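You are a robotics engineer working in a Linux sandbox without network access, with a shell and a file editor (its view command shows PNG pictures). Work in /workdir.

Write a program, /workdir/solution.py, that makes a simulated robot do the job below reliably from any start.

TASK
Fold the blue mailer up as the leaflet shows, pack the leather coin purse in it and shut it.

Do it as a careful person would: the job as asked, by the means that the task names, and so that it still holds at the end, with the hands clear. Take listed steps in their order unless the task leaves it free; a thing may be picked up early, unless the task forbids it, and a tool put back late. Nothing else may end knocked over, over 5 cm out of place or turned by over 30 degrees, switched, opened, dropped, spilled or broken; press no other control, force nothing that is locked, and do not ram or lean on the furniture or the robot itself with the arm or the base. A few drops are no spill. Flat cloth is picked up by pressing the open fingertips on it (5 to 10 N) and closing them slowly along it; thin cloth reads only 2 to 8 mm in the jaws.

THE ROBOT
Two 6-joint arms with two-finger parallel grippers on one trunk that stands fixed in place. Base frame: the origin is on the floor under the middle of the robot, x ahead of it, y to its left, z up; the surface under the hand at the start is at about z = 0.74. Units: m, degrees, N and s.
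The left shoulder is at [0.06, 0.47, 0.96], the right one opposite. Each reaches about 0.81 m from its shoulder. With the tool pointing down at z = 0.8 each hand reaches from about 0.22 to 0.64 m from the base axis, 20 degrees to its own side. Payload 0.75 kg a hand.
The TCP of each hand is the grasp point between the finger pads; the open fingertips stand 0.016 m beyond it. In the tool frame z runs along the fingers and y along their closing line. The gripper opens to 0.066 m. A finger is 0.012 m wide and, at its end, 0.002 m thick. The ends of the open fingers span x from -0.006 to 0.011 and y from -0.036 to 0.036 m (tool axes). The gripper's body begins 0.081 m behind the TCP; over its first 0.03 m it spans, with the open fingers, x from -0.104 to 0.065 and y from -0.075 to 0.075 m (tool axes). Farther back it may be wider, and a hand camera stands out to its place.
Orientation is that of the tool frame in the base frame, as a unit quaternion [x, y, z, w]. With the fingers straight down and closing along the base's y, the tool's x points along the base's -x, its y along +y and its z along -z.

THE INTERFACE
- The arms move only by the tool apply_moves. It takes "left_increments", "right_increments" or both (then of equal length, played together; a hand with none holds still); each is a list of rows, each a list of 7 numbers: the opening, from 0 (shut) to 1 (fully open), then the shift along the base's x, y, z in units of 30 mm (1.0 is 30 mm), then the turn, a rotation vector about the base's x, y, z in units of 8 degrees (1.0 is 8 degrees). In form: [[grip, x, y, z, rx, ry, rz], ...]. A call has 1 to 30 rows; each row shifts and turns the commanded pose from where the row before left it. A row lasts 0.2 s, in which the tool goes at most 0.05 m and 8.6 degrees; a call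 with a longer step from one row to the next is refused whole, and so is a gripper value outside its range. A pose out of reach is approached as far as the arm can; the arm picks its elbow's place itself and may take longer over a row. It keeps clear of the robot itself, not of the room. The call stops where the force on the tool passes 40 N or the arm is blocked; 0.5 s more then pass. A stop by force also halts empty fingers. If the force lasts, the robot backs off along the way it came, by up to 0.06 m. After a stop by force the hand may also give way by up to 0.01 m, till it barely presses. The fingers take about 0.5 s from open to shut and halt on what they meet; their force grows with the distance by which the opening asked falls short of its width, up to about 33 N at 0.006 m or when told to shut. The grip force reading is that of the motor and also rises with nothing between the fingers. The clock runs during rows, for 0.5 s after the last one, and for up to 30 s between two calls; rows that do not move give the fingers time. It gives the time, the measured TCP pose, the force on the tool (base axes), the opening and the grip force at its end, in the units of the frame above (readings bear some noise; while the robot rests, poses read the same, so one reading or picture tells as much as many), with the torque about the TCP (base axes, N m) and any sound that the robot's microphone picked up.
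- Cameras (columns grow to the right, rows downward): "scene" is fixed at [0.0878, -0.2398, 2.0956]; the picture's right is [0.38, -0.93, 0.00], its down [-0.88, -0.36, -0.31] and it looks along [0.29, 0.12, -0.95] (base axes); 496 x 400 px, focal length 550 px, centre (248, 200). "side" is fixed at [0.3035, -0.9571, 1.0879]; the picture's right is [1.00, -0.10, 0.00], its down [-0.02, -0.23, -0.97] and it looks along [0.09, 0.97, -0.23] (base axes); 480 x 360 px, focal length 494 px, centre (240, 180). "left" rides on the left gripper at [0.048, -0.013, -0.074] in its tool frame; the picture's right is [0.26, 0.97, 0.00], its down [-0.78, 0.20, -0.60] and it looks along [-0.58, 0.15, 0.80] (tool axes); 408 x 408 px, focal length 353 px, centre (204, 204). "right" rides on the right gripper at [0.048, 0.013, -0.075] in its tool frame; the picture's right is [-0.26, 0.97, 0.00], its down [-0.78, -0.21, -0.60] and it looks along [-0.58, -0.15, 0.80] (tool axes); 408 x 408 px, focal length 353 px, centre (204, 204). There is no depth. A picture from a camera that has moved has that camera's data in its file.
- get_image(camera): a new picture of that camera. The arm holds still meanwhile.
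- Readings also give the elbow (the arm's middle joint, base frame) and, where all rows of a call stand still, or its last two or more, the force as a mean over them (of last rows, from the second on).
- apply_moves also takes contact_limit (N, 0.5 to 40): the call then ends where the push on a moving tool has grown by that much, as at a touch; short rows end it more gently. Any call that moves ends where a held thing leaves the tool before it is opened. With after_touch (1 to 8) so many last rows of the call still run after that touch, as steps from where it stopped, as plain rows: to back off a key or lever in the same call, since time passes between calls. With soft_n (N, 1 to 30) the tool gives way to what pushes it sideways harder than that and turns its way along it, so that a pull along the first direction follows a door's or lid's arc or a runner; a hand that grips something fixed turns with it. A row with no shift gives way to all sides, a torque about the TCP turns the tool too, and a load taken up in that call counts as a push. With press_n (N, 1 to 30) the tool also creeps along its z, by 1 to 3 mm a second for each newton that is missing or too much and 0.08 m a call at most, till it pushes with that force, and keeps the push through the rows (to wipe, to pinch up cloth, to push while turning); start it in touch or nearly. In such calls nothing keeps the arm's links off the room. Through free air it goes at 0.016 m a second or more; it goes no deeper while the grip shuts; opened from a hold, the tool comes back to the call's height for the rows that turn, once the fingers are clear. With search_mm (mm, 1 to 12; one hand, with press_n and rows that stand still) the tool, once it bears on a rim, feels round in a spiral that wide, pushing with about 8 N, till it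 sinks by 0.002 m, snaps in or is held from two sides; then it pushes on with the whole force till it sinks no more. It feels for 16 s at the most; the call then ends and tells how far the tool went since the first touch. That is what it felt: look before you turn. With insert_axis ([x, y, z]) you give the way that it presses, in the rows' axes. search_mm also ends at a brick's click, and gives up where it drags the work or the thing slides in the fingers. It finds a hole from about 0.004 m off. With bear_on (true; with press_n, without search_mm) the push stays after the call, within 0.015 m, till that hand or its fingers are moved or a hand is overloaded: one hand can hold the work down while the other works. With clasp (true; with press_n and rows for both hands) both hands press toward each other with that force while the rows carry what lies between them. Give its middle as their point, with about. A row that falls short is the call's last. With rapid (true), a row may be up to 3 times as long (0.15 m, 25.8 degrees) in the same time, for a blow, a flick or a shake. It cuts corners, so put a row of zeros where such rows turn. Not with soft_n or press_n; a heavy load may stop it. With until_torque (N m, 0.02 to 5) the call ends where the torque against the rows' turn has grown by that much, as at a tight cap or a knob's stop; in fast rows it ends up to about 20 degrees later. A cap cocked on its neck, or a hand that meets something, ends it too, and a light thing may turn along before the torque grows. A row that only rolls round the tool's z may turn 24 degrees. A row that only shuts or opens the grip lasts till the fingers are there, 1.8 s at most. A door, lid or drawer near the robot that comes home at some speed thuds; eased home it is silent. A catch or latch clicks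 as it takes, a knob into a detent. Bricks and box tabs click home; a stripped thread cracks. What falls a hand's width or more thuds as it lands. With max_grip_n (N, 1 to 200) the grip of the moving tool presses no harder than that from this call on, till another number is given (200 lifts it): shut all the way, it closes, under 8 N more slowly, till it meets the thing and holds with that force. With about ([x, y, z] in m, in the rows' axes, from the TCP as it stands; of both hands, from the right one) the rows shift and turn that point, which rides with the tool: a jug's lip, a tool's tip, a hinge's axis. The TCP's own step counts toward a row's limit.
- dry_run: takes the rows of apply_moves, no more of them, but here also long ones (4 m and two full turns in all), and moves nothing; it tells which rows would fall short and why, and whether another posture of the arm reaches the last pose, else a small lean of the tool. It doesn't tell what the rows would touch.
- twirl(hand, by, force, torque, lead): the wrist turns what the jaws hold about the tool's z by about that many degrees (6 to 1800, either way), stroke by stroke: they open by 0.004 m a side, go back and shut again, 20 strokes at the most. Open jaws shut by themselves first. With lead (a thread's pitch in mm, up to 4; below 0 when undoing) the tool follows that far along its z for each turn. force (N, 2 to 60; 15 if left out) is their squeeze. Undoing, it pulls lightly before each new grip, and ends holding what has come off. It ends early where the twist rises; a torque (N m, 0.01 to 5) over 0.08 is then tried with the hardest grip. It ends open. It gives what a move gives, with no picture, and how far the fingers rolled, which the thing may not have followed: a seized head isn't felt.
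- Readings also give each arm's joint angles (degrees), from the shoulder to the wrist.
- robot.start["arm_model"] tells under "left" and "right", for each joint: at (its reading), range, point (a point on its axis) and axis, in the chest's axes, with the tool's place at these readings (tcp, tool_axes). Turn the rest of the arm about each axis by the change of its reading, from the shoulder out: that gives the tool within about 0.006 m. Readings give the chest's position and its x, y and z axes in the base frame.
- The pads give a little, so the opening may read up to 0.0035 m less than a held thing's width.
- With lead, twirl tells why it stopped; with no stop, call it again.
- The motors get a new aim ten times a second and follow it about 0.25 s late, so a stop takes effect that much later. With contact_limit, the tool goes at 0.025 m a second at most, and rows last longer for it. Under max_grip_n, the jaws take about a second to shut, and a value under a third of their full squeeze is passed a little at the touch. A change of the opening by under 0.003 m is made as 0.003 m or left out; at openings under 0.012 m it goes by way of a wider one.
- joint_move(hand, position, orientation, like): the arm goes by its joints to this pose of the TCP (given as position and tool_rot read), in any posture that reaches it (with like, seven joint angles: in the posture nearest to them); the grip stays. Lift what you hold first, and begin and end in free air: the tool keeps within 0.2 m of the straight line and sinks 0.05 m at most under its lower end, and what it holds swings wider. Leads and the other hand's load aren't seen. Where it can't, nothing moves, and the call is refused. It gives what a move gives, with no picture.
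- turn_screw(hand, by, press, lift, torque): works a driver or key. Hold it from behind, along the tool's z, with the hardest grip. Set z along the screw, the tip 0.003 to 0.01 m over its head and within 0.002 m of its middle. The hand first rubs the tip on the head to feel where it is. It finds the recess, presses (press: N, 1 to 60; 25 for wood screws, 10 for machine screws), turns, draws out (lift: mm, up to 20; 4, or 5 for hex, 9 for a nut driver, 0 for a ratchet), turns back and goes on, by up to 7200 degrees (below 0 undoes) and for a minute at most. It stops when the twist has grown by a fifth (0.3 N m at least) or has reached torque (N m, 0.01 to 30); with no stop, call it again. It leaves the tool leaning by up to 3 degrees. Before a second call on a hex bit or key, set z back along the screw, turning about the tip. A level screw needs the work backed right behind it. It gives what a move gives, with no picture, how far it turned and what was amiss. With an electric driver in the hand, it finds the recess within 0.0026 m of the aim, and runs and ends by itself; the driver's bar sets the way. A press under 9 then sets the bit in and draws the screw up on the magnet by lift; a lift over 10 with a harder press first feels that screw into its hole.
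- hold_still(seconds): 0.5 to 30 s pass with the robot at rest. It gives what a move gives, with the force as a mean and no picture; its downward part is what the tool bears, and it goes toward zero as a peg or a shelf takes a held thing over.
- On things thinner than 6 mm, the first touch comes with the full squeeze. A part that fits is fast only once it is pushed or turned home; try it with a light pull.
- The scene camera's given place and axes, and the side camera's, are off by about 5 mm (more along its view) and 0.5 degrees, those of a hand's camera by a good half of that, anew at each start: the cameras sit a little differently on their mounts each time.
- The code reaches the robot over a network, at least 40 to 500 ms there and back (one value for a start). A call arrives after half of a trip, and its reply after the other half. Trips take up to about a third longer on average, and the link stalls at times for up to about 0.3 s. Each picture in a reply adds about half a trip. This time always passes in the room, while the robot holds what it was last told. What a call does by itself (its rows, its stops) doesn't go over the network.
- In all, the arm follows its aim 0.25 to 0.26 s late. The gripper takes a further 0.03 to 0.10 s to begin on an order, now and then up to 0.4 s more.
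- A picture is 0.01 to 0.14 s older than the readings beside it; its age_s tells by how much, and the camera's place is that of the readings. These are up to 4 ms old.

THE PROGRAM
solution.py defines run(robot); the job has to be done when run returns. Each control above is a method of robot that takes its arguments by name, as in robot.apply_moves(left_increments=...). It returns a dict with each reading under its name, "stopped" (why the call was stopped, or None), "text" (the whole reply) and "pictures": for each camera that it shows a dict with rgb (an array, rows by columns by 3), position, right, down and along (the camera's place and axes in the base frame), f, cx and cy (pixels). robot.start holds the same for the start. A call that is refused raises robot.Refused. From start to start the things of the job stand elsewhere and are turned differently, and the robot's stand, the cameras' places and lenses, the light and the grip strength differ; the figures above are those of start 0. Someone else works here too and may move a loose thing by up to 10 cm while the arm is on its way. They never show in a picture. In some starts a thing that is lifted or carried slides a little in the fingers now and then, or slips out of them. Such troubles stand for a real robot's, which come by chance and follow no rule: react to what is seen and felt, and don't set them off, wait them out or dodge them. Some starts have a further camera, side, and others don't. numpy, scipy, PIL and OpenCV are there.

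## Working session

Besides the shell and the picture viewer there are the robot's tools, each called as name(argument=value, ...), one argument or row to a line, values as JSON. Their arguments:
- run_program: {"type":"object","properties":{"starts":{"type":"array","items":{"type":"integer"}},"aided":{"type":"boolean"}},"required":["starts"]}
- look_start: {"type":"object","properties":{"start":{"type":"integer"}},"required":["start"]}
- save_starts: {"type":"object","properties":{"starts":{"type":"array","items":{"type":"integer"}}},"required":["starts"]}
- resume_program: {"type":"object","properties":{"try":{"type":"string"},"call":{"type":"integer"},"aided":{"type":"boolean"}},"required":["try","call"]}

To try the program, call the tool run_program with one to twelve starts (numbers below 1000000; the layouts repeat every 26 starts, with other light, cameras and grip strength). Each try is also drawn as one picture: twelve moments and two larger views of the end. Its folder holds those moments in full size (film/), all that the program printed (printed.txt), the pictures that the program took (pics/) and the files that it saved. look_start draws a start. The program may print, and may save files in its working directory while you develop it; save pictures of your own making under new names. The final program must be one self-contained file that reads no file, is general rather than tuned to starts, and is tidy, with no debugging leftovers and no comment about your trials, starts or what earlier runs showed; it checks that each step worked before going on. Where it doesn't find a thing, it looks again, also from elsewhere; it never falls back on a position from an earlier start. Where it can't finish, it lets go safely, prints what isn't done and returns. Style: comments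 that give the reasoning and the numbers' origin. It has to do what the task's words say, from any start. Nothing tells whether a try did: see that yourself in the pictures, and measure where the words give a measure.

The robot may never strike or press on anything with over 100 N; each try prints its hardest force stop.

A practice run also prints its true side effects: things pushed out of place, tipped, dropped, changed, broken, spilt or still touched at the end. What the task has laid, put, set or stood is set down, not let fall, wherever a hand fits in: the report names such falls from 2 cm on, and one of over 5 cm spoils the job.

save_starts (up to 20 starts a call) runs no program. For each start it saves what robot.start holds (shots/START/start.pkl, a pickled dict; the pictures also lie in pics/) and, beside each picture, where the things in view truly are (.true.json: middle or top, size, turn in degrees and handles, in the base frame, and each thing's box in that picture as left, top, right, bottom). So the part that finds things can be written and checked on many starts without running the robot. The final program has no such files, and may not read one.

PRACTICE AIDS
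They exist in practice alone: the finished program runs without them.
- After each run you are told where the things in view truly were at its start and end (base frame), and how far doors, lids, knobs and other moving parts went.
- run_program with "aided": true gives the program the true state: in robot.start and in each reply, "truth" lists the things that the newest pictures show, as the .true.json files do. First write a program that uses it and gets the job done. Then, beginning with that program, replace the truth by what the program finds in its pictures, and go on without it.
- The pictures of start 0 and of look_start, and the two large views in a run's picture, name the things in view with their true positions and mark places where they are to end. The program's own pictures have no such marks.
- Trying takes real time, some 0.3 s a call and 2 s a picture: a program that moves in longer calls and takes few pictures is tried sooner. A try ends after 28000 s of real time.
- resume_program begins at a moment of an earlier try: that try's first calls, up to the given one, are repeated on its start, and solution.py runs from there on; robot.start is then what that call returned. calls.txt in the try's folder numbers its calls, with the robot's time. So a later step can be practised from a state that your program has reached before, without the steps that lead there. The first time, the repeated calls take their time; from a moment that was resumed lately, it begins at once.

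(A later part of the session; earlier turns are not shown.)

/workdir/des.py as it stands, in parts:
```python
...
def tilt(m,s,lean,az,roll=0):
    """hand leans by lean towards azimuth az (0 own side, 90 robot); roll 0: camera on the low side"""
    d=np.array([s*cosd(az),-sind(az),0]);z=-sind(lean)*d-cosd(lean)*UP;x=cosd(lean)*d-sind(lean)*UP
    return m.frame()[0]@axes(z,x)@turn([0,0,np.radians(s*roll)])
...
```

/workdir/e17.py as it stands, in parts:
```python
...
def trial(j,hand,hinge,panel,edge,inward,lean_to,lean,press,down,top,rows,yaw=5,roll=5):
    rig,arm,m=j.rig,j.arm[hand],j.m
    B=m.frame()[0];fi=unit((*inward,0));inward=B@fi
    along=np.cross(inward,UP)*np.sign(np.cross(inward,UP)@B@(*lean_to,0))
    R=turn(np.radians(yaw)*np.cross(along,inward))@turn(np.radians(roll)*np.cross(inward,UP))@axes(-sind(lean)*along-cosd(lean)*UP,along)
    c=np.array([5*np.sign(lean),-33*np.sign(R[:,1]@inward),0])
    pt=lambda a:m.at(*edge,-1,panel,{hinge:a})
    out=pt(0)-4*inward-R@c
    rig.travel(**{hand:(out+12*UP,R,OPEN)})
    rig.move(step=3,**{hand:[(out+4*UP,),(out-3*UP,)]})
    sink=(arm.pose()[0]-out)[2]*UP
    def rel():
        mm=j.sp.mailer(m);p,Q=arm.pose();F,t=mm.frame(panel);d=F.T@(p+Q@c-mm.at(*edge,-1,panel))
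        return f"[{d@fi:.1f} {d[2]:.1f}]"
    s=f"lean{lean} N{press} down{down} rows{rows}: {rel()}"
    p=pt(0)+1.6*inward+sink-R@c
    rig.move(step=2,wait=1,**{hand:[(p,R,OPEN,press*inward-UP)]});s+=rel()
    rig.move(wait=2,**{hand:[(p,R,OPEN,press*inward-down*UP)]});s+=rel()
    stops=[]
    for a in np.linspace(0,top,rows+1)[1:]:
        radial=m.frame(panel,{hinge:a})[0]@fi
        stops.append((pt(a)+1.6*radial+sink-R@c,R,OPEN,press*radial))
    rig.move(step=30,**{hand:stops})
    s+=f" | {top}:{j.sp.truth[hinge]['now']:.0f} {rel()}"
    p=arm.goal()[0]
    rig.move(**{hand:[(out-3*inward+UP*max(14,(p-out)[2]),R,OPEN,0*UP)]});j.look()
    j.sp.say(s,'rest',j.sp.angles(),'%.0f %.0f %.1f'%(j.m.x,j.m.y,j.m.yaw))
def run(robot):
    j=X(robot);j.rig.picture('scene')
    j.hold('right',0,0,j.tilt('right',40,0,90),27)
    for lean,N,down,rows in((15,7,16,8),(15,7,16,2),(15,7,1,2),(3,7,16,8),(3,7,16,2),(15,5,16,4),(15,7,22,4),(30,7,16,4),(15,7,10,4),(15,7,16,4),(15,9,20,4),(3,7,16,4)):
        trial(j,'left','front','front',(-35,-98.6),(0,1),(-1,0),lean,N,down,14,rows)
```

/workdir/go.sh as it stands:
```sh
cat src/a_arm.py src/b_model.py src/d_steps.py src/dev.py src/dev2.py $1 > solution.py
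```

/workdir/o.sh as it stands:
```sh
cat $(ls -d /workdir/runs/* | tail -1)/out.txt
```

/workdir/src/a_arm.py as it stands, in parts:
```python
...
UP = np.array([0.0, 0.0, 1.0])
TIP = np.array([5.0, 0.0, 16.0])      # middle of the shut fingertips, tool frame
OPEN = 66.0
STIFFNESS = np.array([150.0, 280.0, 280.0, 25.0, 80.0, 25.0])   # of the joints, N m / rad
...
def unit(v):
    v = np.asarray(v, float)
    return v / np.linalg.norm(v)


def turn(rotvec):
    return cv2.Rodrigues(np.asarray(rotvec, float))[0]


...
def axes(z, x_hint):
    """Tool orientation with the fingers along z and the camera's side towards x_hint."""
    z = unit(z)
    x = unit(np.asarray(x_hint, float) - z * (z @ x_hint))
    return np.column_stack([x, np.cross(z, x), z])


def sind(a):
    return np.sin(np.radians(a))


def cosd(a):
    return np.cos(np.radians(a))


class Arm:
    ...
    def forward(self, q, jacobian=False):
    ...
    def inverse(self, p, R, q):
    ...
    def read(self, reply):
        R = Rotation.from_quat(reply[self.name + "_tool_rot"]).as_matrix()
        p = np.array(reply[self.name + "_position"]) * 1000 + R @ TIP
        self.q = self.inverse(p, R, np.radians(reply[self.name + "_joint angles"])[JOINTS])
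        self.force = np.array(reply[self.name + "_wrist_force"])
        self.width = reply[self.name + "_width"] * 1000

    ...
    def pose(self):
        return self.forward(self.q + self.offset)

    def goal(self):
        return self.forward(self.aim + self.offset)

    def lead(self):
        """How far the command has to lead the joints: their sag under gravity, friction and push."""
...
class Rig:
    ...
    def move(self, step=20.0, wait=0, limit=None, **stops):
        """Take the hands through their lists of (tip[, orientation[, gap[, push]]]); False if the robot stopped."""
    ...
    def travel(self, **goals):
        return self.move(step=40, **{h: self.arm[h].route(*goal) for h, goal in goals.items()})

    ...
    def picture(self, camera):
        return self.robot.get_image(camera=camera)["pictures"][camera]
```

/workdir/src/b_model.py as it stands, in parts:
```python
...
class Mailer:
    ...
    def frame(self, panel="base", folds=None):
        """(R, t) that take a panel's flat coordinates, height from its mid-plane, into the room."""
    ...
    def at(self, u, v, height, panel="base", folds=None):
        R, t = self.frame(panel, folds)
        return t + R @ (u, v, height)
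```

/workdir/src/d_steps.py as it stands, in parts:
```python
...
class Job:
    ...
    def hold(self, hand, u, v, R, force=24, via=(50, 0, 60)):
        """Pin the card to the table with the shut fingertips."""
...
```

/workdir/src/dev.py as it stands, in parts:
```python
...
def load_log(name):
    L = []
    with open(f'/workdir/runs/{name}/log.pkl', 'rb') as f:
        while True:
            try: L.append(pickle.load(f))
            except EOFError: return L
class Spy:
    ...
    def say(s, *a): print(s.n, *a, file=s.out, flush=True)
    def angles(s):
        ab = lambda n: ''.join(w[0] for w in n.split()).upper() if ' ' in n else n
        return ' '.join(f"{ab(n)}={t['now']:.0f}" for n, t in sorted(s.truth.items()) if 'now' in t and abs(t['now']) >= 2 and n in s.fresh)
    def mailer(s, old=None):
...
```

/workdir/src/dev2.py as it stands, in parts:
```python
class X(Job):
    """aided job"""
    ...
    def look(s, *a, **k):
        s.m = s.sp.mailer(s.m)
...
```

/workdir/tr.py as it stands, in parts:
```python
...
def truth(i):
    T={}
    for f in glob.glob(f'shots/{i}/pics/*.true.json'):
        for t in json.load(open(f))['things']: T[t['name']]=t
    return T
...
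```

resume_program(
  try="028_start20",
  call=17,
  aided=true,
)

```text
start 20: the program ran to its end; ended at 145 s after 77 calls; force stops 0; side effects: pk mailer is still touched; picture: runs/033_start20/film.png
truly, at the start (base frame, m): blue mailer middle [0.383, 0.064, 0.741], turned -94.0 degrees; leather coin purse middle [0.456, -0.198, 0.752], turned 50.0 degrees; blue mailer inside top [0.387, 0.063, 0.742], turned -94.0 degrees; blue mailer left outer wall middle [0.391, 0.174, 0.741], turned to -0.0 degrees (shut 90.0, open 0.0); blue mailer left wall top middle [0.393, 0.201, 0.741], turned to -0.0 degrees (shut 90.0, open 0.0); blue mailer left inner wall middle [0.395, 0.226, 0.741], turned to 0.0 degrees (shut 90.0, open 0.0); blue mailer left front ear middle [0.318, 0.175, 0.741], turned to -0.0 degrees (shut 90.0, open 0.0); blue mailer left back ear middle [0.464, 0.164, 0.741], turned to 0.0 degrees (shut 90.0, open 0.0); blue mailer front wall middle [0.309, 0.069, 0.741], turned to 0.0 degrees (shut 90.0, open 0.0); blue mailer back wall middle [0.458, 0.058, 0.741], turned to -0.0 degrees (shut 90.0, open 0.0); blue mailer left lid wing middle [0.54, 0.146, 0.741], turned to 0.0 degrees (shut 90.0, open 0.0); blue mailer lid middle [0.531, 0.052, 0.741], turned to -0.0 degrees (shut 90.0, open 0.0); blue mailer right outer wall middle [0.375, -0.047, 0.741], turned to -0.0 degrees (shut 90.0, open 0.0); blue mailer right front ear middle [0.302, -0.037, 0.741], turned to -0.0 degrees (shut 90.0, open 0.0); blue mailer right back ear middle [0.448, -0.048, 0.741], turned to 0.0 degrees (shut 90.0, open 0.0); blue mailer right inner wall middle [0.371, -0.099, 0.741], turned to 0.0 degrees (shut 90.0, open 0.0)
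truly, at the end (base frame, m): blue mailer middle [0.353, 0.007, 0.741], turned -94.0 degrees; leather coin purse middle [0.499, -0.337, 0.752], turned 91.0 degrees; blue mailer inside top [0.357, 0.007, 0.742], turned -94.0 degrees; blue mailer front wall middle [0.279, 0.012, 0.741], turned to 0.1 degrees (shut 90.0, open 0.0); blue mailer back wall middle [0.428, 0.002, 0.741], turned to 0.0 degrees (shut 90.0, open 0.0); blue mailer left front ear middle [0.287, 0.118, 0.741], turned to 0.0 degrees (shut 90.0, open 0.0); blue mailer right outer wall middle [0.345, -0.104, 0.741], turned to 0.2 degrees (shut 90.0, open 0.0); blue mailer right back ear middle [0.419, -0.104, 0.741], turned to 0.0 degrees (shut 90.0, open 0.0); blue mailer right front ear middle [0.272, -0.094, 0.741], turned to 0.0 degrees (shut 90.0, open 0.0); blue mailer left outer wall middle [0.361, 0.118, 0.741], turned to 0.0 degrees (shut 90.0, open 0.0); blue mailer right wall top middle [0.343, -0.13, 0.741], turned to 0.0 degrees (shut 90.0, open 0.0); blue mailer left back ear middle [0.434, 0.108, 0.741], turned to 0.0 degrees (shut 90.0, open 0.0); blue mailer left wall top middle [0.363, 0.144, 0.741], turned to -0.0 degrees (shut 90.0, open 0.0); blue mailer lid middle [0.501, -0.003, 0.741], turned to -0.0 degrees (shut 90.0, open 0.0); blue mailer right inner wall middle [0.342, -0.156, 0.741], turned to -0.0 degrees (shut 90.0, open 0.0); blue mailer left inner wall middle [0.364, 0.17, 0.741], turned to -0.0 degrees (shut 90.0, open 0.0)
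truly, parts that move: blue mailer left outer wall turns from 90 (shut) to 0 (open) degrees: -0 at the start, -0 to -0 on the way, 0 at the end; blue mailer left wall top turns from 90 (shut) to 0 (open) degrees: -0 at the start, -0 to -0 on the way, -0 at the end; blue mailer left inner wall turns from 90 (shut) to 0 (open) degrees: 0 at the start, 0 to 0 on the way, -0 at the end; blue mailer left front ear turns from 90 (shut) to 0 (open) degrees: -0 at the start, -0 to -0 on the way, 0 at the end; blue mailer left back ear turns from 90 (shut) to 0 (open) degrees: 0 at the start, 0 to 0 on the way, 0 at the end; blue mailer front wall turns from 90 (shut) to 0 (open) degrees: 0 at the start, 0 to 13.9 on the way, 0.1 at the end; blue mailer back wall turns from 90 (shut) to 0 (open) degrees: -0 at the start, -0 to -0 on the way, 0 at the end; blue mailer left lid wing turns from 90 (shut) to 0 (open) degrees: 0 at the start, 0 to 0 on the way, 0 at the end
```

```bash
cd /workdir && sh o.sh
```

```text
22 hold r at [-1.4  1.2  2. ] err [-1.4  1.2  1. ] F [-9.  9. 21.] w0  | 351 10 -92.4 
28 lean15 N7 down16 rows8: [-4.4 -0.2][0.8 0.0][0.8 -0.1] | 14:9 [0.7 -0.0] rest  351 10 -92.5
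34 lean15 N7 down16 rows2: [-3.0 -0.2][0.7 -0.1][0.8 -0.2] | 14:11 [0.7 0.2] rest  351 9 -92.9
40 lean15 N7 down1 rows2: [-2.9 -0.3][0.7 -0.0][0.8 -0.1] | 14:8 [0.8 -0.2] rest  351 9 -92.8
46 lean3 N7 down16 rows8: [-3.1 0.2][0.9 0.0][1.1 -0.1] | 14:9 [1.0 -0.1] rest  351 9 -92.9
52 lean3 N7 down16 rows2: [-2.0 -0.1][1.2 0.2][1.3 0.0] | 14:11 [0.6 0.3] rest  351 8 -93.0
58 lean15 N5 down16 rows4: [-4.5 -0.3][0.7 -0.1][1.0 -0.3] | 14:10 [0.7 -0.3] rest  351 8 -93.0
64 lean15 N7 down22 rows4: [-2.5 0.0][0.8 -0.1][0.9 -0.3] | 14:9 [0.8 -0.2] rest  351 8 -93.0
70 lean30 N7 down16 rows4: [-3.0 -0.1][0.7 -0.3][0.9 -0.4] | 14:8 [0.7 0.3] rest  351 8 -93.0
76 lean15 N7 down10 rows4: [-4.8 -0.3][0.9 0.1][1.1 -0.0] | 14:10 [0.7 -0.1] rest  351 8 -93.0
82 lean15 N7 down16 rows4: [-2.0 -0.2][1.0 -0.3][1.2 -0.4] | 14:8 [0.8 0.0] rest  351 8 -93.0
88 lean15 N9 down20 rows4: [-2.6 -0.1][0.9 -0.1][1.1 -0.2] | 14:7 [0.4 0.4] rest  353 7 -93.9
94 lean3 N7 down16 rows4: [-3.2 1.0][0.9 0.1][0.9 0.2] | 14:14 [0.7 0.4] rest  353 7 -93.9
```

```bash
cd /workdir && python3 - <<'EOF'
s=open('e17.py').read()
i=s.index('    for lean,N,down,rows in')
s=s[:i]+'''    for lean,N,down,rows,top in((15,7,1,10,17),(15,7,16,10,17),(15,7,1,3,17),(3,7,1,10,17),(3,7,16,10,17),(15,5,16,4,17),(15,4,16,4,17),(15,5,1,4,17),(30,7,16,10,17),(15,7,10,10,17),(15,6,14,8,40)):
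        trial(j,'left','front','front',(-35,-98.6),(0,1),(-1,0),lean,N,down,top,rows)
'''
s=s.replace("    s+=f\" | {top}","    s+=f\" | {top}:{j.sp.truth[hinge]['now']:.0f} {rel()}\"\n    rig.robot.hold_still(seconds=2)\n    s+=f\" | {top}")
open('e17.py','w').write(s)
EOF
sh go.sh e17.py
```

```text
(no output)
```

resume_program(
  try="028_start20",
  call=17,
  aided=true,
)

```text
start 20: the program ran to its end; ended at 173 s after 82 calls; force stops 0; side effects: pk mailer is still touched; picture: runs/034_start20/film.png
truly, at the start (base frame, m): blue mailer middle [0.383, 0.064, 0.741], turned -94.0 degrees; leather coin purse middle [0.456, -0.198, 0.752], turned 50.0 degrees; blue mailer inside top [0.387, 0.063, 0.742], turned -94.0 degrees; blue mailer left outer wall middle [0.391, 0.174, 0.741], turned to -0.0 degrees (shut 90.0, open 0.0); blue mailer left wall top middle [0.393, 0.201, 0.741], turned to -0.0 degrees (shut 90.0, open 0.0); blue mailer left inner wall middle [0.395, 0.226, 0.741], turned to 0.0 degrees (shut 90.0, open 0.0); blue mailer left front ear middle [0.318, 0.175, 0.741], turned to -0.0 degrees (shut 90.0, open 0.0); blue mailer left back ear middle [0.464, 0.164, 0.741], turned to 0.0 degrees (shut 90.0, open 0.0); blue mailer front wall middle [0.309, 0.069, 0.741], turned to 0.0 degrees (shut 90.0, open 0.0); blue mailer back wall middle [0.458, 0.058, 0.741], turned to -0.0 degrees (shut 90.0, open 0.0); blue mailer left lid wing middle [0.54, 0.146, 0.741], turned to 0.0 degrees (shut 90.0, open 0.0); blue mailer lid middle [0.531, 0.052, 0.741], turned to -0.0 degrees (shut 90.0, open 0.0); blue mailer right outer wall middle [0.375, -0.047, 0.741], turned to -0.0 degrees (shut 90.0, open 0.0);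 blue mailer right front ear middle [0.302, -0.037, 0.741], turned to -0.0 degrees (shut 90.0, open 0.0); blue mailer right back ear middle [0.448, -0.048, 0.741], turned to 0.0 degrees (shut 90.0, open 0.0); blue mailer right inner wall middle [0.371, -0.099, 0.741], turned to 0.0 degrees (shut 90.0, open 0.0)
truly, at the end (base frame, m): blue mailer middle [0.353, 0.008, 0.741], turned -94.0 degrees; leather coin purse middle [0.499, -0.337, 0.752], turned 91.0 degrees; blue mailer inside top [0.357, 0.007, 0.742], turned -94.0 degrees; blue mailer front wall middle [0.278, 0.012, 0.741], turned to 0.0 degrees (shut 90.0, open 0.0); blue mailer back wall middle [0.428, 0.003, 0.741], turned to 0.0 degrees (shut 90.0, open 0.0); blue mailer left front ear middle [0.286, 0.118, 0.741], turned to 0.0 degrees (shut 90.0, open 0.0); blue mailer right outer wall middle [0.346, -0.103, 0.741], turned to 0.1 degrees (shut 90.0, open 0.0); blue mailer right back ear middle [0.419, -0.103, 0.741], turned to 0.0 degrees (shut 90.0, open 0.0); blue mailer right front ear middle [0.273, -0.094, 0.741], turned to 0.0 degrees (shut 90.0, open 0.0); blue mailer left outer wall middle [0.36, 0.118, 0.741], turned to 0.0 degrees (shut 90.0, open 0.0); blue mailer right wall top middle [0.344, -0.13, 0.741], turned to 0.0 degrees (shut 90.0, open 0.0); blue mailer left back ear middle [0.433, 0.109, 0.741], turned to 0.0 degrees (shut 90.0, open 0.0); blue mailer left wall top middle [0.362, 0.145, 0.741], turned to -0.0 degrees (shut 90.0, open 0.0); blue mailer lid middle [0.501, -0.002, 0.741], turned to -0.0 degrees (shut 90.0, open 0.0); blue mailer right inner wall middle [0.342, -0.156, 0.741], turned to -0.0 degrees (shut 90.0, open 0.0); blue mailer left inner wall middle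 [0.364, 0.171, 0.741], turned to -0.0 degrees (shut 90.0, open 0.0)
truly, parts that move: blue mailer left outer wall turns from 90 (shut) to 0 (open) degrees: -0 at the start, -0 to -0 on the way, 0 at the end; blue mailer left wall top turns from 90 (shut) to 0 (open) degrees: -0 at the start, -0 to -0 on the way, -0 at the end; blue mailer left inner wall turns from 90 (shut) to 0 (open) degrees: 0 at the start, 0 to 0 on the way, -0 at the end; blue mailer left front ear turns from 90 (shut) to 0 (open) degrees: -0 at the start, -0 to -0 on the way, 0 at the end; blue mailer left back ear turns from 90 (shut) to 0 (open) degrees: 0 at the start, 0 to 0 on the way, 0 at the end; blue mailer front wall turns from 90 (shut) to 0 (open) degrees: 0 at the start, 0 to 12.6 on the way, 0 at the end; blue mailer back wall turns from 90 (shut) to 0 (open) degrees: -0 at the start, -0 to -0 on the way, 0 at the end; blue mailer left lid wing turns from 90 (shut) to 0 (open) degrees: 0 at the start, 0 to 0 on the way, 0 at the end
```

```bash
cd /workdir && sh o.sh
```

```text
22 hold r at [-1.2  0.9  1.7] err [-1.2  0.9  0.7] F [-9.  6. 22.] w0  | 351 10 -92.4 
29 lean15 N7 down1 rows10: [-4.7 -0.2][0.9 -0.0][1.0 -0.1] | 17:11 [0.9 0.1] | 17:12 [0.7 -0.8] rest  351 10 -92.5
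36 lean15 N7 down16 rows10: [-2.8 -0.1][0.9 -0.2][1.0 -0.2] | 17:11 [0.8 0.6] | 17:12 [0.7 -0.2] rest  353 9 -93.4
43 lean15 N7 down1 rows3: [-2.1 -0.1][1.0 0.0][1.0 0.0] | 17:8 [0.8 0.0] | 17:9 [0.7 -1.0] rest  353 9 -93.4
50 lean3 N7 down1 rows10: [-2.8 -0.1][0.7 0.2][0.8 0.1] | 17:11 [0.9 0.1] | 17:12 [1.0 -0.9] rest  353 8 -93.4
57 lean3 N7 down16 rows10: [-2.7 -0.2][1.1 0.2][1.3 0.1] | 17:10 [0.8 0.2] | 17:11 [0.8 -0.6] rest  353 8 -93.5
64 lean15 N5 down16 rows4: [-5.7 -0.3][0.9 -0.0][1.2 -0.3] | 17:11 [0.7 -0.2] | 17:12 [0.7 -1.0] rest  353 8 -93.5
71 lean15 N4 down16 rows4: [-3.1 -0.3][0.7 -0.2][0.9 -0.3] | 17:11 [0.6 0.2] | 17:0 [1.4 9.3] rest  353 8 -93.5
78 lean15 N5 down1 rows4: [-3.7 -0.4][1.0 -0.1][1.1 -0.2] | 17:11 [0.8 0.0] | 17:12 [0.8 -0.9] rest  353 8 -93.6
85 lean30 N7 down16 rows10: [-2.8 -0.3][0.6 -0.1][1.0 -0.1] | 17:11 [1.0 0.0] | 17:12 [1.0 -0.8] rest  353 8 -93.7
92 lean15 N7 down10 rows10: [-3.8 -0.2][0.8 -0.1][0.9 -0.2] | 17:11 [0.6 -0.1] | 17:13 [0.6 -1.2] rest  353 8 -93.8
99 lean15 N6 down14 rows8: [-2.3 -0.0][0.7 0.0][0.9 -0.1] | 40:0 [19.7 27.6] | 40:0 [19.7 27.6] rest  353 8 -93.7
```

```bash
cd /workdir && cat > e18.py <<'EOF'
RESUME=('028_start20',17)
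def trial(j,hand,hinge,panel,edge,inward,lean_to,lean,press,down,tops,yaw=5,roll=5,load=4,follow=0):
    rig,arm,m=j.rig,j.arm[hand],j.m
    B=m.frame()[0];fi=unit((*inward,0));inward=B@fi
    along=np.cross(inward,UP)*np.sign(np.cross(inward,UP)@B@(*lean_to,0))
    R=turn(np.radians(yaw)*np.cross(along,inward))@turn(np.radians(roll)*np.cross(inward,UP))@axes(-sind(lean)*along-cosd(lean)*UP,along)
    c=np.array([5*np.sign(lean),-33*np.sign(R[:,1]@inward),0])
    pt=lambda a:m.at(*edge,-1,panel,{hinge:a})
    out=pt(0)-4*inward-R@c
    rig.travel(**{hand:(out+12*UP,R,OPEN)})
    rig.move(step=3,**{hand:[(out+4*UP,),(out-3*UP,)]})
    sink=(arm.pose()[0]-out)[2]*UP
    def rel():
        mm=j.sp.mailer(m);p,Q=arm.pose();F,t=mm.frame(panel);d=F.T@(p+Q@c-mm.at(*edge,-1,panel))
        return f"[{d@fi:.1f} {d[2]:.1f}] err {B.T@(p-arm.goal()[0])} F {B.T@arm.force} w {arm.width:.1f} box {mm.x:.1f} {mm.y:.1f} {mm.yaw:.1f}"
    j.sp.say(f"lean{lean} N{press} down{down}: {rel()}")
    p=pt(0)+1.0*inward+sink-R@c
    rig.move(step=2,wait=1,**{hand:[(p,R,OPEN,press*inward-down*UP)]});j.sp.say(rel())
    for a in tops:
        F=m.frame(panel,{hinge:a})[0]
        Q=turn(np.radians(follow*a)*np.cross(inward,UP))@R
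        rig.move(step=30,**{hand:[(pt(a)+1.0*F@fi+sink-Q@c,Q,OPEN,press*F@fi+load*min(1,a/12)*F[:,2])]})
        now=j.sp.truth[hinge]['now'];j.sp.say(f" | {a}:{now:.1f} {rel()}")
        if a>8 and now<a-8: break
    p=arm.goal()[0]
    rig.move(**{hand:[(out-3*inward+UP*max(14,(p-out)[2]),R,OPEN,0*UP)]});j.look()
    j.sp.say('rest',j.sp.angles(),'%.0f %.0f %.1f'%(j.m.x,j.m.y,j.m.yaw))
def run(robot):
    j=X(robot);j.rig.picture('scene')
    j.hold('right',0,0,j.tilt('right',40,0,90),27)
    for k in range(2):
        trial(j,'left','front','front',(-35,-98.6),(0,1),(-1,0),15,7,8,[3,6,8,10,12,14,16,18,20,23,26,30,35,40])
        if j.m.fold['front']>5:break
EOF
sh go.sh e18.py
```

```text
(no output)
```

resume_program(
  try="028_start20",
  call=17,
  aided=true,
)

```text
start 20: the program ran to its end; ended at 66 s after 25 calls; force stops 0; side effects: pk mailer is still touched; picture: runs/035_start20/film.png
truly, at the start (base frame, m): blue mailer middle [0.383, 0.064, 0.741], turned -94.0 degrees; leather coin purse middle [0.456, -0.198, 0.752], turned 50.0 degrees; blue mailer inside top [0.387, 0.063, 0.742], turned -94.0 degrees; blue mailer left outer wall middle [0.391, 0.174, 0.741], turned to -0.0 degrees (shut 90.0, open 0.0); blue mailer left wall top middle [0.393, 0.201, 0.741], turned to -0.0 degrees (shut 90.0, open 0.0); blue mailer left inner wall middle [0.395, 0.226, 0.741], turned to 0.0 degrees (shut 90.0, open 0.0); blue mailer left front ear middle [0.318, 0.175, 0.741], turned to -0.0 degrees (shut 90.0, open 0.0); blue mailer left back ear middle [0.464, 0.164, 0.741], turned to 0.0 degrees (shut 90.0, open 0.0); blue mailer front wall middle [0.309, 0.069, 0.741], turned to 0.0 degrees (shut 90.0, open 0.0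); blue mailer back wall middle [0.458, 0.058, 0.741], turned to -0.0 degrees (shut 90.0, open 0.0); blue mailer left lid wing middle [0.54, 0.146, 0.741], turned to 0.0 degrees (shut 90.0, open 0.0); blue mailer lid middle [0.531, 0.052, 0.741], turned to -0.0 degrees (shut 90.0, open 0.0); blue mailer right outer wall middle [0.375, -0.047, 0.741], turned to -0.0 degrees (shut 90.0, open 0.0); blue mailer right front ear middle [0.302, -0.037, 0.741], turned to -0.0 degrees (shut 90.0, open 0.0); blue mailer right back ear middle [0.448, -0.048, 0.741], turned to 0.0 degrees (shut 90.0, open 0.0); blue mailer right inner wall middle [0.371, -0.099, 0.741], turned to 0.0 degrees (shut 90.0, open 0.0)
truly, at the end (base frame, m): blue mailer middle [0.353, 0.008, 0.741], turned -93.0 degrees; leather coin purse middle [0.499, -0.337, 0.752], turned 91.0 degrees; blue mailer inside top [0.357, 0.008, 0.742], turned -93.0 degrees; blue mailer front wall middle [0.279, 0.012, 0.742], turned to 0.8 degrees (shut 90.0, open 0.0); blue mailer back wall middle [0.428, 0.004, 0.741], turned to 0.0 degrees (shut 90.0, open 0.0); blue mailer left front ear middle [0.286, 0.118, 0.742], turned to 0.0 degrees (shut 90.0, open 0.0); blue mailer right outer wall middle [0.347, -0.103, 0.741], turned to 0.2 degrees (shut 90.0, open 0.0); blue mailer left outer wall middle [0.36, 0.119, 0.741], turned to 0.0 degrees (shut 90.0, open 0.0); blue mailer right back ear middle [0.42, -0.102, 0.741], turned to 0.2 degrees (shut 90.0, open 0.0); blue mailer right front ear middle [0.274, -0.094, 0.742], turned to 0.1 degrees (shut 90.0, open 0.0); blue mailer right wall top middle [0.345, -0.129, 0.741], turned to 0.0 degrees (shut 90.0, open 0.0); blue mailer left wall top middle [0.361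, 0.145, 0.741], turned to -0.0 degrees (shut 90.0, open 0.0); blue mailer left back ear middle [0.433, 0.11, 0.741], turned to 0.0 degrees (shut 90.0, open 0.0); blue mailer lid middle [0.502, 0.0, 0.741], turned to -0.0 degrees (shut 90.0, open 0.0); blue mailer right inner wall middle [0.344, -0.155, 0.741], turned to 0.0 degrees (shut 90.0, open 0.0); blue mailer left inner wall middle [0.363, 0.171, 0.741], turned to -0.0 degrees (shut 90.0, open 0.0)
truly, parts that move: blue mailer left outer wall turns from 90 (shut) to 0 (open) degrees: -0 at the start, -0 to -0 on the way, 0 at the end; blue mailer left wall top turns from 90 (shut) to 0 (open) degrees: -0 at the start, -0 to -0 on the way, -0 at the end; blue mailer left inner wall turns from 90 (shut) to 0 (open) degrees: 0 at the start, 0 to 0 on the way, -0 at the end; blue mailer left front ear turns from 90 (shut) to 0 (open) degrees: -0 at the start, -0 to -0 on the way, 0 at the end; blue mailer left back ear turns from 90 (shut) to 0 (open) degrees: 0 at the start, 0 to 0 on the way, 0 at the end; blue mailer front wall turns from 90 (shut) to 0 (open) degrees: 0 at the start, 0 to 12.7 on the way, 0.8 at the end; blue mailer back wall turns from 90 (shut) to 0 (open) degrees: -0 at the start, -0 to -0 on the way, 0 at the end; blue mailer left lid wing turns from 90 (shut) to 0 (open) degrees: 0 at the start, 0 to 0 on the way, 0 at the end
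```

```bash
cd /workdir && sh o.sh
```

```text
22 hold r at [-1.7  1.2  1.8] err [-1.7  1.2  0.8] F [-12.   9.  21.] w0  | 351 10 -92.5 
24 lean15 N7 down8: [-4.4 -0.2] err [1.6 0.1 2.9] F [-10.9  -5.1  11.7] w 65.9 box 351.2 10.2 -92.4
25 [-2.2 -0.4] err [ 0.9 -2.9 -0.3] F [ -7.5 -16.8  14.1] w 65.9 box 351.0 10.1 -92.4
26  | 3:0.2 [0.5 0.0] err [-0.5  0.4 -2. ] F [ 0.  -8.  -8.3] w 65.9 box 351.3 9.8 -92.6
27  | 6:2.8 [0.9 0.1] err [-0.4  0.7 -2.2] F [ -1.6 -10.5  -9.1] w 65.9 box 351.3 9.7 -92.6
28  | 8:6.5 [0.7 0.1] err [-0.2  0.5 -0.9] F [ -2.1 -11.   -9.3] w 65.9 box 351.4 9.7 -92.7
29  | 10:7.9 [0.8 -0.0] err [-0.2  0.5 -1.5] F [ -3.6 -12.4  -9.6] w 65.9 box 351.5 9.6 -92.7
30  | 12:9.6 [0.7 0.6] err [ 0.3  0.9 -1. ] F [-0.2 -9.2 -8.3] w 65.9 box 351.8 9.4 -92.7
31  | 14:11.0 [0.7 0.9] err [ 0.3  1.  -1. ] F [ -2.7 -11.2  -8.9] w 65.9 box 352.0 9.3 -92.8
32  | 16:12.7 [0.7 0.8] err [ 0.5  0.8 -1.4] F [ -2.8 -11.   -9.7] w 65.9 box 352.0 9.2 -92.8
33  | 18:0.0 [18.1 19.8] err [-1.8 16.7  6.6] F [-1.8 -2.4 -6.8] w 65.9 box 351.9 9.1 -92.9
34 rest  352 9 -92.9
36 lean15 N7 down8: [-1.2 0.0] err [-1.2  2.7  3.1] F [-12.8  -6.2  12.7] w 65.9 box 351.7 9.1 -92.8
37 [-0.9 -0.0] err [-0.8 -2.1 -0.2] F [-13.8 -19.2  17.6] w 65.9 box 351.7 8.9 -92.8
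38  | 3:0.8 [0.7 -0.1] err [-0.8 -0.  -2. ] F [ -6.3 -13.7  -7. ] w 65.9 box 352.1 8.9 -93.0
39  | 6:2.4 [0.8 0.2] err [-0.8 -0.1 -3. ] F [ -6.3 -13.1  -9.1] w 65.9 box 352.1 8.9 -93.0
40  | 8:3.0 [0.8 0.3] err [-0.8 -0.2 -4.1] F [ -5.7 -13.2  -8.9] w 65.9 box 352.1 8.9 -93.0
41  | 10:0.8 [13.3 11.8] err [-1.1 13.3  4.9] F [-0.7 -0.8 -5.2] w 65.9 box 353.0 8.0 -93.2
42 rest  353 8 -93.2
```

```bash
cd /workdir && cat des.py | head -80; cat > an5.py <<'EOF'
import sys,pickle
exec(open('src/a_arm.py').read()+open('src/b_model.py').read()+open('src/dev.py').read())
L=load_log(sys.argv[1]);st=pickle.load(open('runs/028_start20/state17.pkl','rb'))
a=Arm(L[0],'left');a.__dict__.update(st['arm']['left'])
p,R=a.command;p=p-R@TIP
for n,name,kw,r in L[1:]:
    if name!='apply_moves' or 'left_increments' not in kw: continue
    for row in kw['left_increments']:
        p=p+np.array(row[1:4])*30;R=turn(np.radians(np.array(row[4:])*8))@R
    a.read(r);qc=a.inverse(p+R@TIP,R,a.q);_,Rm,J=a.forward(a.q,True)
    a.aim=a.q.copy();a.way*=0;a.push=np.zeros(3);sag=a.lead()
    W=np.r_[r['left_wrist_force'],r['left_moment']];J=J.copy();J[:3]=(J[:3]-np.cross(J[3:].T,Rm@TIP).T)/1000
    print(n,'dq',np.round(np.degrees(qc-a.q-sag),2).tolist(),'tau/K',np.round(np.degrees(-J.T@W/STIFFNESS),2).tolist(),'q',np.round(np.degrees(a.q),1).tolist())
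EOF
python3 an5.py 035_start20
```

```text
"""design-time clearance and reach"""
import pickle
exec(open('src/a_arm.py').read());exec(open('src/b_model.py').read())
from scipy.spatial import ConvexHull
np.set_printoptions(suppress=True,linewidth=200,precision=0)
ST=pickle.load(open('shots/20/start.pkl','rb'))
ARM={h:Arm(ST,h) for h in HANDS}
def box(x0,x1,y0,y1,z0,z1): return np.array([(x,y,z) for x in(x0,x1) for y in(y0,y1) for z in(z0,z1)],float)
def parts(gap,hand='left'):
    P={};g=gap/2
    for s in(1,-1):
        P['f+' if s>0 else 'f-']=np.array([(0,g,16),(10,g,16),(0,g+2,16),(10,g+2,16),(-28,g+5,-50),(20,g+4,-29),(-28,g+33,-50),(20,g+23,-29),(-25,g+5,-70),(20,g+5,-70),(-25,g+42,-70),(20,g+42,-70)],float)*(1,s,1)
    P['rail']=box(-30,25,-75,75,-111,-70);P['d405']=box(-104,-25,-23,23,-135,-81);P['cam']=box(25,65,-28,28,-111,-66);P['body']=box(-45,45,-35,35,-200,-111)
    return {k:v-TIP for k,v in P.items()}
_E={}
def eqs(gap):
    gap=round(gap)
    if gap not in _E: _E[gap]={k:(ConvexHull(v).equations,v) for k,v in parts(gap).items()}
    return _E[gap]
def grid(poly,d=3):
    poly=np.array(poly,'f4');lo,hi=poly.min(0),poly.max(0)
    G=[(u,v) for u in np.arange(lo[0],hi[0],2*d) for v in np.arange(lo[1],hi[1],2*d) if cv2.pointPolygonTest(poly,(float(u),float(v)),False)>0]
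    for a,b in zip(poly,np.roll(poly,-1,0)): G+=list(np.linspace(a,b,int(np.linalg.norm(b-a)/1.5)+2))
    return np.c_[np.array(G),np.zeros(len(G))]
GRID={n:grid(p[3]) for n,p in PANELS.items()}
def cloud(m,folds=None):
    o={}
    for n in PANELS:
        R,t=m.frame(n,folds);o[n]=GRID[n]@R.T+t
    return o
def clear(C,p,R,gap,skip=()):
    """[(clearance, part, panel, point in tool frame from tip)]"""
    out=[]
    for n,X in C.items():
        if n in skip: continue
        Y=(X-p)@R
        for k,(E,V) in eqs(gap).items():
            d=(Y@E[:,:3].T+E[:,3]).max(1);i=d.argmin();out.append((d[i]-1,k,n,Y[i]))
    for k,(E,V) in eqs(gap).items():
        W=V@R.T+p
        if k[0]=='f': W=W[4:]
        out.append((W[:,2].min()-TABLE,k,'table',0))
        if k[0]!='f': out.append((np.maximum(W[:,0]-180,W[:,2]-960).min(),k,'plate',0))
    return sorted(out,key=lambda o:o[0])
def joints(h,p,R):
    a=ARM[h];w=p-200*R[:,2];sh=a.points[1];az=np.arctan2(w[1]-sh[1],w[0]-sh[0])
    q0=np.radians(ST[h+'_joint angles'])[JOINTS];p0,R0=a.forward(q0);q=q0
    for x in glide((p0,R0,0,0),(p,R,0,0),40,15): q=a.inverse(x[0],x[1],q)
    return np.degrees(q),np.linalg.norm(w-sh),np.linalg.norm(a.forward(q)[0]-p)
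def rep(tag,m,h,p,R,gap=0,folds=None,skip=(),n=3):
    c=clear(cloud(m,folds),p,R,gap,skip);q,w,e=joints(h,p,R)
    seen=set();c=[x for x in c if (x[2],x[1][0]) not in seen and not seen.add((x[2],x[1][0]))]
    print(tag,'q',q[3:],'w%.0f'%w,'MISS' if e>1 else '',' '.join(f"{k}/{pn}:{d:.0f}"+(f"@{-y[2]:.0f}" if d<3 and pn not in('table','plate') else '') for d,k,pn,y in c[:n]))
def hh(p1,R1,g1,p2,R2,g2):
    best=1e9
    for (pa,Ra,ga,pb,Rb,gb) in((p1,R1,g1,p2,R2,g2),(p2,R2,g2,p1,R1,g1)):
        for k,(E,V) in eqs(ga).items():
            V=np.vstack([V]+[(V[:,None]*t+V[None]*(1-t)).reshape(-1,3) for t in(.25,.5)])
            Y=(V@Ra.T+pa-pb)@Rb
            for k2,(E2,V2) in eqs(gb).items(): best=min(best,(Y@E2[:,:3].T+E2[:,3]).max(1).min())
    return best
def tilt(m,s,lean,az,roll=0):
    """hand leans by lean towards azimuth az (0 own side, 90 robot); roll 0: camera on the low side"""
    d=np.array([s*cosd(az),-sind(az),0]);z=-sind(lean)*d-cosd(lean)*UP;x=cosd(lean)*d-sind(lean)*UP
    return m.frame()[0]@axes(z,x)@turn([0,0,np.radians(s*roll)])
def search(tag,m,h,p,gap=0,folds=None,skip=(),leans=range(0,91,10),azs=range(-60,151,15),rolls=(0,90,180,-90),n=6,other=None,cap=25):
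    s=SIDE[h];C=cloud(m,folds);C={k:v[::2] for k,v in C.items()};out=[]
    for l in leans:
        for az in azs:
            for r in rolls:
                R=tilt(m,s,l,az,r);c=clear(C,p,R,gap,skip);out.append((min(cap,c[0][0]),l,az,r,c[0][1:3]))
    out.sort(key=lambda o:-o[0]);k=0;print(tag)
    for d,l,az,r,w in out:
        R=tilt(m,s,l,az,r);q,wd,e=joints(h,p,R)
        if e>1 or wd>585 or abs(q[4])<18: continue
        o=hh(p,R,gap,*other) if other else 99
        if o<5: continue
        print('   ',l,az,r,'clear %.0f'%d,w,'q',q[3:],'w%.0f'%wd,'hh%.0f'%o if other else '');k+=1
        if k>=n:break
23 dq [0.18, 1.14, -0.51, 0.37, -0.5, -0.21] tau/K [-0.13, -0.1, -0.83, 0.21, -1.76, 0.01] q [60.5, 34.4, 100.3, 10.1, 31.4, -42.5]
24 dq [0.14, 1.49, -0.27, 0.01, -0.51, 0.28] tau/K [0.09, 0.55, -0.49, 0.45, -1.64, 0.29] q [60.6, 36.0, 100.1, 11.0, 29.4, -44.0]
25 dq [-1.67, 1.89, -0.51, -1.36, -0.08, -0.36] tau/K [-2.0, 0.75, -0.55, -2.91, -1.97, -0.3] q [60.3, 36.2, 99.7, 10.8, 29.9, -44.0]
26 dq [-1.36, -1.67, -0.91, -0.83, -0.09, -0.1] tau/K [-1.25, -1.03, -0.83, -1.62, -1.14, -0.33] q [60.0, 36.1, 99.7, 10.4, 29.9, -43.8]
27 dq [-1.35, -1.8, -0.87, -1.15, -0.16, 0.02] tau/K [-1.47, -1.14, -1.02, -1.9, -1.29, -0.4] q [60.0, 35.9, 99.6, 10.3, 30.3, -43.8]
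28 dq [-1.37, -1.67, -0.88, -1.18, -0.37, 0.24] tau/K [-1.52, -1.18, -1.08, -1.85, -1.37, -0.33] q [60.0, 35.5, 99.5, 10.3, 30.7, -43.9]
29 dq [-1.45, -1.84, -0.78, -0.98, -0.53, -0.01] tau/K [-1.58, -1.29, -1.26, -1.89, -1.65, -0.39] q [60.0, 35.5, 99.4, 10.0, 31.0, -43.7]
30 dq [-1.48, -1.86, -0.75, -1.02, -0.54, 0.15] tau/K [-1.44, -1.04, -0.88, -1.84, -1.19, -0.24] q [59.9, 35.2, 99.3, 9.9, 31.3, -43.8]
31 dq [-1.5, -1.8, -0.84, -1.06, -0.35, 0.16] tau/K [-1.5, -1.15, -1.11, -1.82, -1.41, -0.29] q [59.9, 35.0, 99.3, 9.9, 31.3, -43.8]
32 dq [-1.55, -1.85, -0.79, -1.09, -0.32, 0.12] tau/K [-1.48, -1.23, -1.15, -1.66, -1.45, -0.19] q [59.9, 34.9, 99.2, 9.9, 31.5, -43.7]
33 dq [0.02, -1.1, -0.43, -0.71, 0.11, 0.29] tau/K [-0.16, -0.78, -0.6, -0.19, -0.63, -0.23] q [58.3, 34.0, 98.8, 9.4, 31.3, -43.9]
34 dq [0.2, -1.15, 1.01, 0.33, -0.45, -0.08] tau/K [0.02, -0.09, 0.75, -0.03, 1.55, 0.19] q [60.8, 33.7, 100.1, 9.6, 31.4, -42.1]
35 dq [-0.09, 1.42, -0.74, -0.43, 0.36, 0.43] tau/K [-0.19, 0.04, -0.38, 0.04, -0.81, 0.09] q [60.2, 34.2, 100.3, 11.2, 31.3, -44.5]
36 dq [0.1, 1.58, -0.3, 0.6, -0.79, -0.49] tau/K [0.16, 0.55, -0.63, 0.27, -1.95, 0.05] q [60.0, 36.1, 99.8, 10.7, 29.9, -44.3]
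37 dq [-1.46, 1.94, -0.49, -1.37, -0.48, -0.11] tau/K [-1.71, 0.8, -0.94, -2.95, -2.83, -0.65] q [59.9, 36.3, 99.4, 11.1, 30.5, -45.2]
38 dq [-1.35, -1.78, -0.59, -0.7, -0.77, -0.19] tau/K [-1.54, -1.18, -1.39, -1.75, -2.03, -0.34] q [59.8, 36.4, 99.1, 10.6, 30.8, -44.6]
39 dq [-1.36, -2.05, -0.41, -1.02, -1.04, -0.2] tau/K [-1.45, -1.36, -1.47, -1.58, -2.01, -0.3] q [59.8, 36.3, 98.8, 10.5, 31.4, -44.5]
40 dq [-1.37, -2.27, -0.35, -1.09, -1.08, -0.14] tau/K [-1.53, -1.32, -1.42, -1.69, -1.95, -0.25] q [59.7, 36.2, 98.7, 10.5, 31.6, -44.5]
41 dq [-0.17, -1.37, -0.3, -0.96, -0.3, 0.8] tau/K [-0.07, -0.63, -0.44, -0.09, -0.59, -0.11] q [58.5, 35.1, 98.6, 10.3, 31.1, -45.4]
42 dq [0.19, -1.37, 0.35, -0.02, 0.85, 0.26] tau/K [-0.0, -0.17, 0.73, 0.02, 1.68, 0.24] q [60.6, 34.1, 100.5, 10.3, 30.8, -43.4]
```

```bash
cd /workdir && python3 - <<'EOF'
s=open('e18.py').read()
i=s.index('def run(robot)')
s=s[:i]+'''def run(robot):
    j=X(robot);j.rig.picture('scene')
    j.hold('right',-40,-10,j.tilt('right',40,0,90),24)
    for k in range(2):
        trial(j,'left','back','left wing',(-88,188.9),(0.315,-0.949),(-1,0),30,5,1,[1,2,4,6,8,10,12,14,16,18,20,23,26,30],yaw=0,load=1.3)
        if j.m.fold['back']>5:break
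'''
s=s.replace("""j.sp.say(f" | {a}:{now:.1f} {rel()}")""","""j.sp.say(f" | {a}:{now:.1f} {j.sp.angles()} {rel()}")""")
open('e19.py','w').write(s)
EOF
sh go.sh e19.py
```

```text
(no output)
```

resume_program(
  try="028_start20",
  call=17,
  aided=true,
)

```text
start 20: the program ran to its end; ended at 79 s after 39 calls; force stops 0; side effects: pk mailer is still touched; picture: runs/036_start20/film.png
truly, at the start (base frame, m): blue mailer middle [0.383, 0.064, 0.741], turned -94.0 degrees; leather coin purse middle [0.456, -0.198, 0.752], turned 50.0 degrees; blue mailer inside top [0.387, 0.063, 0.742], turned -94.0 degrees; blue mailer left outer wall middle [0.391, 0.174, 0.741], turned to -0.0 degrees (shut 90.0, open 0.0); blue mailer left wall top middle [0.393, 0.201, 0.741], turned to -0.0 degrees (shut 90.0, open 0.0); blue mailer left inner wall middle [0.395, 0.226, 0.741], turned to 0.0 degrees (shut 90.0, open 0.0); blue mailer left front ear middle [0.318, 0.175, 0.741], turned to -0.0 degrees (shut 90.0, open 0.0); blue mailer left back ear middle [0.464, 0.164, 0.741], turned to 0.0 degrees (shut 90.0, open 0.0); blue mailer front wall middle [0.309, 0.069, 0.741], turned to 0.0 degrees (shut 90.0, open 0.0); blue mailer back wall middle [0.458, 0.058, 0.741], turned to -0.0 degrees (shut 90.0, open 0.0); blue mailer left lid wing middle [0.54, 0.146, 0.741], turned to 0.0 degrees (shut 90.0, open 0.0); blue mailer lid middle [0.531, 0.052, 0.741], turned to -0.0 degrees (shut 90.0, open 0.0); blue mailer right outer wall middle [0.375, -0.047, 0.741], turned to -0.0 degrees (shut 90.0, open 0.0); blue mailer right front ear middle [0.302, -0.037, 0.741], turned to -0.0 degrees (shut 90.0, open 0.0); blue mailer right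 back ear middle [0.448, -0.048, 0.741], turned to 0.0 degrees (shut 90.0, open 0.0); blue mailer right inner wall middle [0.371, -0.099, 0.741], turned to 0.0 degrees (shut 90.0, open 0.0)
truly, at the end (base frame, m): blue mailer middle [0.349, 0.008, 0.741], turned -92.0 degrees; leather coin purse middle [0.499, -0.337, 0.752], turned 91.0 degrees; blue mailer inside top [0.353, 0.008, 0.742], turned -92.0 degrees; blue mailer front wall middle [0.274, 0.011, 0.741], turned to 0.0 degrees (shut 90.0, open 0.0); blue mailer left lid wing middle [0.503, 0.097, 0.747], turned to 0.8 degrees (shut 90.0, open 0.0); blue mailer left outer wall middle [0.353, 0.119, 0.741], turned to 0.0 degrees (shut 90.0, open 0.0); blue mailer back wall middle [0.424, 0.005, 0.743], turned to 3.4 degrees (shut 90.0, open 0.0); blue mailer left front ear middle [0.28, 0.117, 0.741], turned to 0.0 degrees (shut 90.0, open 0.0); blue mailer left wall top middle [0.354, 0.146, 0.741], turned to -0.0 degrees (shut 90.0, open 0.0); blue mailer left back ear middle [0.427, 0.111, 0.743], turned to 0.0 degrees (shut 90.0, open 0.0); blue mailer lid middle [0.498, 0.002, 0.747], turned to -0.6 degrees (shut 90.0, open 0.0); blue mailer tuck flap middle [0.568, -0.001, 0.75], turned to 0.3 degrees (shut 90.0, open 0.0); blue mailer left inner wall middle [0.355, 0.171, 0.741], turned to -0.0 degrees (shut 90.0, open 0.0); blue mailer right outer wall middle [0.345, -0.103, 0.741], turned to 0.0 degrees (shut 90.0, open 0.0); blue mailer right front ear middle [0.272, -0.095, 0.741], turned to 0.0 degrees (shut 90.0, open 0.0); blue mailer right back ear middle [0.418, -0.101, 0.743], turned to 0.0 degrees (shut 90.0, open 0.0)
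truly, parts that move: blue mailer left outer wall turns from 90 (shut) to 0 (open) degrees: -0 at the start, -0 to -0 on the way, 0 at the end; blue mailer left wall top turns from 90 (shut) to 0 (open) degrees: -0 at the start, -0 to -0 on the way, -0 at the end; blue mailer left inner wall turns from 90 (shut) to 0 (open) degrees: 0 at the start, 0 to 0 on the way, -0 at the end; blue mailer left front ear turns from 90 (shut) to 0 (open) degrees: -0 at the start, -0 to -0 on the way, 0 at the end; blue mailer left back ear turns from 90 (shut) to 0 (open) degrees: 0 at the start, 0 to 0 on the way, 0 at the end; blue mailer front wall turns from 90 (shut) to 0 (open) degrees: 0 at the start, 0 to 0 on the way, 0 at the end; blue mailer back wall turns from 90 (shut) to 0 (open) degrees: -0 at the start, -0 to 21.7 on the way, 3.4 at the end; blue mailer left lid wing turns from 90 (shut) to 0 (open) degrees: 0 at the start, 0 to 6.2 on the way, 0.8 at the end
```

```bash
cd /workdir && sh o.sh
```

```text
22 hold r at [-41.5  -8.7   1.5] err [-1.5  1.3  0.5] F [-11.   8.  18.] w0  | 351 9 -92.2 
24 lean30 N5 down1: [-5.2 1.0] err [0.9 1.1 4. ] F [ -9.8 -15.3   8.9] w 65.5 box 350.5 8.9 -92.2
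25 [0.3 0.5] err [1.9 0.8 3. ] F [ 7.4 21.2 -6.1] w 65.9 box 350.5 8.9 -92.2
26  | 1:2.0 back=2 [0.5 0.7] err [1.9 0.3 4.6] F [ 6.4 21.1 -7.3] w 65.9 box 350.3 8.9 -92.3
27  | 2:2.3 back=2 lid=2 [0.2 0.9] err [1.9 0.2 4. ] F [ 3.8 15.4 -6.9] w 65.9 box 350.0 8.9 -92.3
28  | 4:3.7 back=4 lid=3 [0.1 0.9] err [ 1.7 -0.1  4.8] F [ 6.9 20.1 -7. ] w 65.9 box 350.0 8.9 -92.3
29  | 6:4.7 back=5 lid=4 [0.3 0.9] err [ 1.8 -0.4  4.2] F [ 3.3 14.4 -6. ] w 65.9 box 349.9 8.9 -92.2
30  | 8:5.9 back=6 lid=5 [0.4 0.7] err [ 1.6 -0.8  3.6] F [ 5.3 17.3 -8. ] w 65.9 box 349.9 8.8 -92.2
31  | 10:7.1 back=7 lid=6 [0.2 1.0] err [ 1.9 -0.9  3.5] F [ 6.8 18.  -6.8] w 65.9 box 349.7 8.8 -92.1
32  | 12:8.4 back=8 lid=7 [0.2 1.1] err [ 2.  -0.8  3.4] F [ 5.7 19.3 -7.2] w 65.9 box 349.8 8.8 -92.1
33  | 14:9.7 back=10 lid=8 [0.1 0.9] err [ 2.2 -1.1  3.5] F [ 7.  18.4 -6. ] w 65.9 box 349.7 8.8 -92.2
34  | 16:10.8 back=11 lid=9 [0.1 0.8] err [ 2.1 -1.1  2.6] F [ 6.7 19.3 -6. ] w 65.9 box 349.7 8.8 -92.2
35  | 18:12.1 back=12 lid=11 [0.0 1.0] err [ 1.9 -1.7  3.4] F [ 7.7 19.2 -5.6] w 65.9 box 349.6 8.7 -92.2
36  | 20:13.0 back=13 LW=2 lid=12 [-0.1 1.3] err [ 2.1 -1.6  2.5] F [ 5.9 19.2 -5. ] w 65.9 box 349.5 8.5 -92.2
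37  | 23:14.9 back=15 LW=3 lid=13 [0.1 0.9] err [ 2.1 -2.   2.1] F [ 7.4 18.9 -5.5] w 65.9 box 349.6 8.3 -92.2
38 rest  350 8 -92.1
40 lean30 N5 down1: [-3.1 -0.6] err [ 2.3 -0.2  2.4] F [ -9.9 -16.2   9.1] w 65.5 box 349.5 8.3 -92.1
41 [0.3 -0.0] err [1.5 1.2 2.6] F [ 7.8 22.4 -6.7] w 65.9 box 349.5 8.2 -92.1
42  | 1:1.9  [0.3 0.0] err [1.6 1.  4.1] F [ 4.1 16.2 -6.6] w 65.9 box 349.5 8.2 -92.1
43  | 2:2.4 back=2 lid=2 [0.2 -0.1] err [1.4 1.  3.8] F [ 5.4 17.4 -7.3] w 65.9 box 349.4 8.2 -92.1
44  | 4:3.7 back=4 lid=3 [0.5 -0.1] err [1.7 0.6 4. ] F [ 7.  21.4 -7.7] w 65.9 box 349.4 8.0 -92.1
45  | 6:5.0 back=5 lid=4 [0.4 -0.4] err [1.6 0.5 3.9] F [ 7.5 20.4 -6.9] w 65.9 box 349.4 8.0 -92.1
46  | 8:6.3 back=6 lid=6 [0.5 -0.3] err [1.5 0.2 4.3] F [ 7.  19.  -6.2] w 65.9 box 349.4 8.0 -92.1
47  | 10:7.0 back=7 lid=6 [0.5 -0.1] err [1.6 0.4 2.5] F [ 6.5 19.2 -7. ] w 65.9 box 349.4 8.0 -92.1
48  | 12:8.4 back=8 lid=7 [0.2 0.0] err [1.7 0.3 3.1] F [ 7.2 20.5 -7. ] w 65.9 box 349.2 8.1 -92.2
49  | 14:9.8 back=10 lid=9 [0.4 -0.0] err [ 2.  -0.1  3.5] F [ 6.9 19.9 -5.5] w 65.9 box 349.1 8.1 -92.2
50  | 16:10.9 back=11 lid=10 [0.4 0.2] err [ 1.9 -0.2  3. ] F [ 7.3 18.4 -6.1] w 65.9 box 349.2 8.1 -92.2
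51  | 18:12.1 back=12 lid=11 [0.5 0.3] err [ 1.9 -0.7  3.1] F [ 6.6 18.6 -5.5] w 65.9 box 349.1 8.1 -92.2
52  | 20:13.3 back=13 LW=2 lid=12 [0.1 0.0] err [ 1.8 -0.7  3.4] F [ 7.6 20.  -6. ] w 65.9 box 349.0 8.0 -92.2
53  | 23:16.1 back=16 LW=4 lid=13 [0.4 0.1] err [ 1.8 -1.5  4. ] F [ 6.2 18.2 -5.5] w 65.9 box 349.1 8.0 -92.2
54  | 26:18.4 back=18 LW=6 lid=14 [0.4 0.1] err [ 1.7 -1.7  3.6] F [ 7.2 18.9 -5.2] w 65.9 box 349.0 8.0 -92.2
55  | 30:21.7 back=22 LW=6 lid=14 [0.5 -0.3] err [ 1.5 -1.2  1.9] F [ 6.9 18.9 -3.8] w 65.9 box 348.9 7.9 -92.2
56 rest back=3 349 8 -92.2
```

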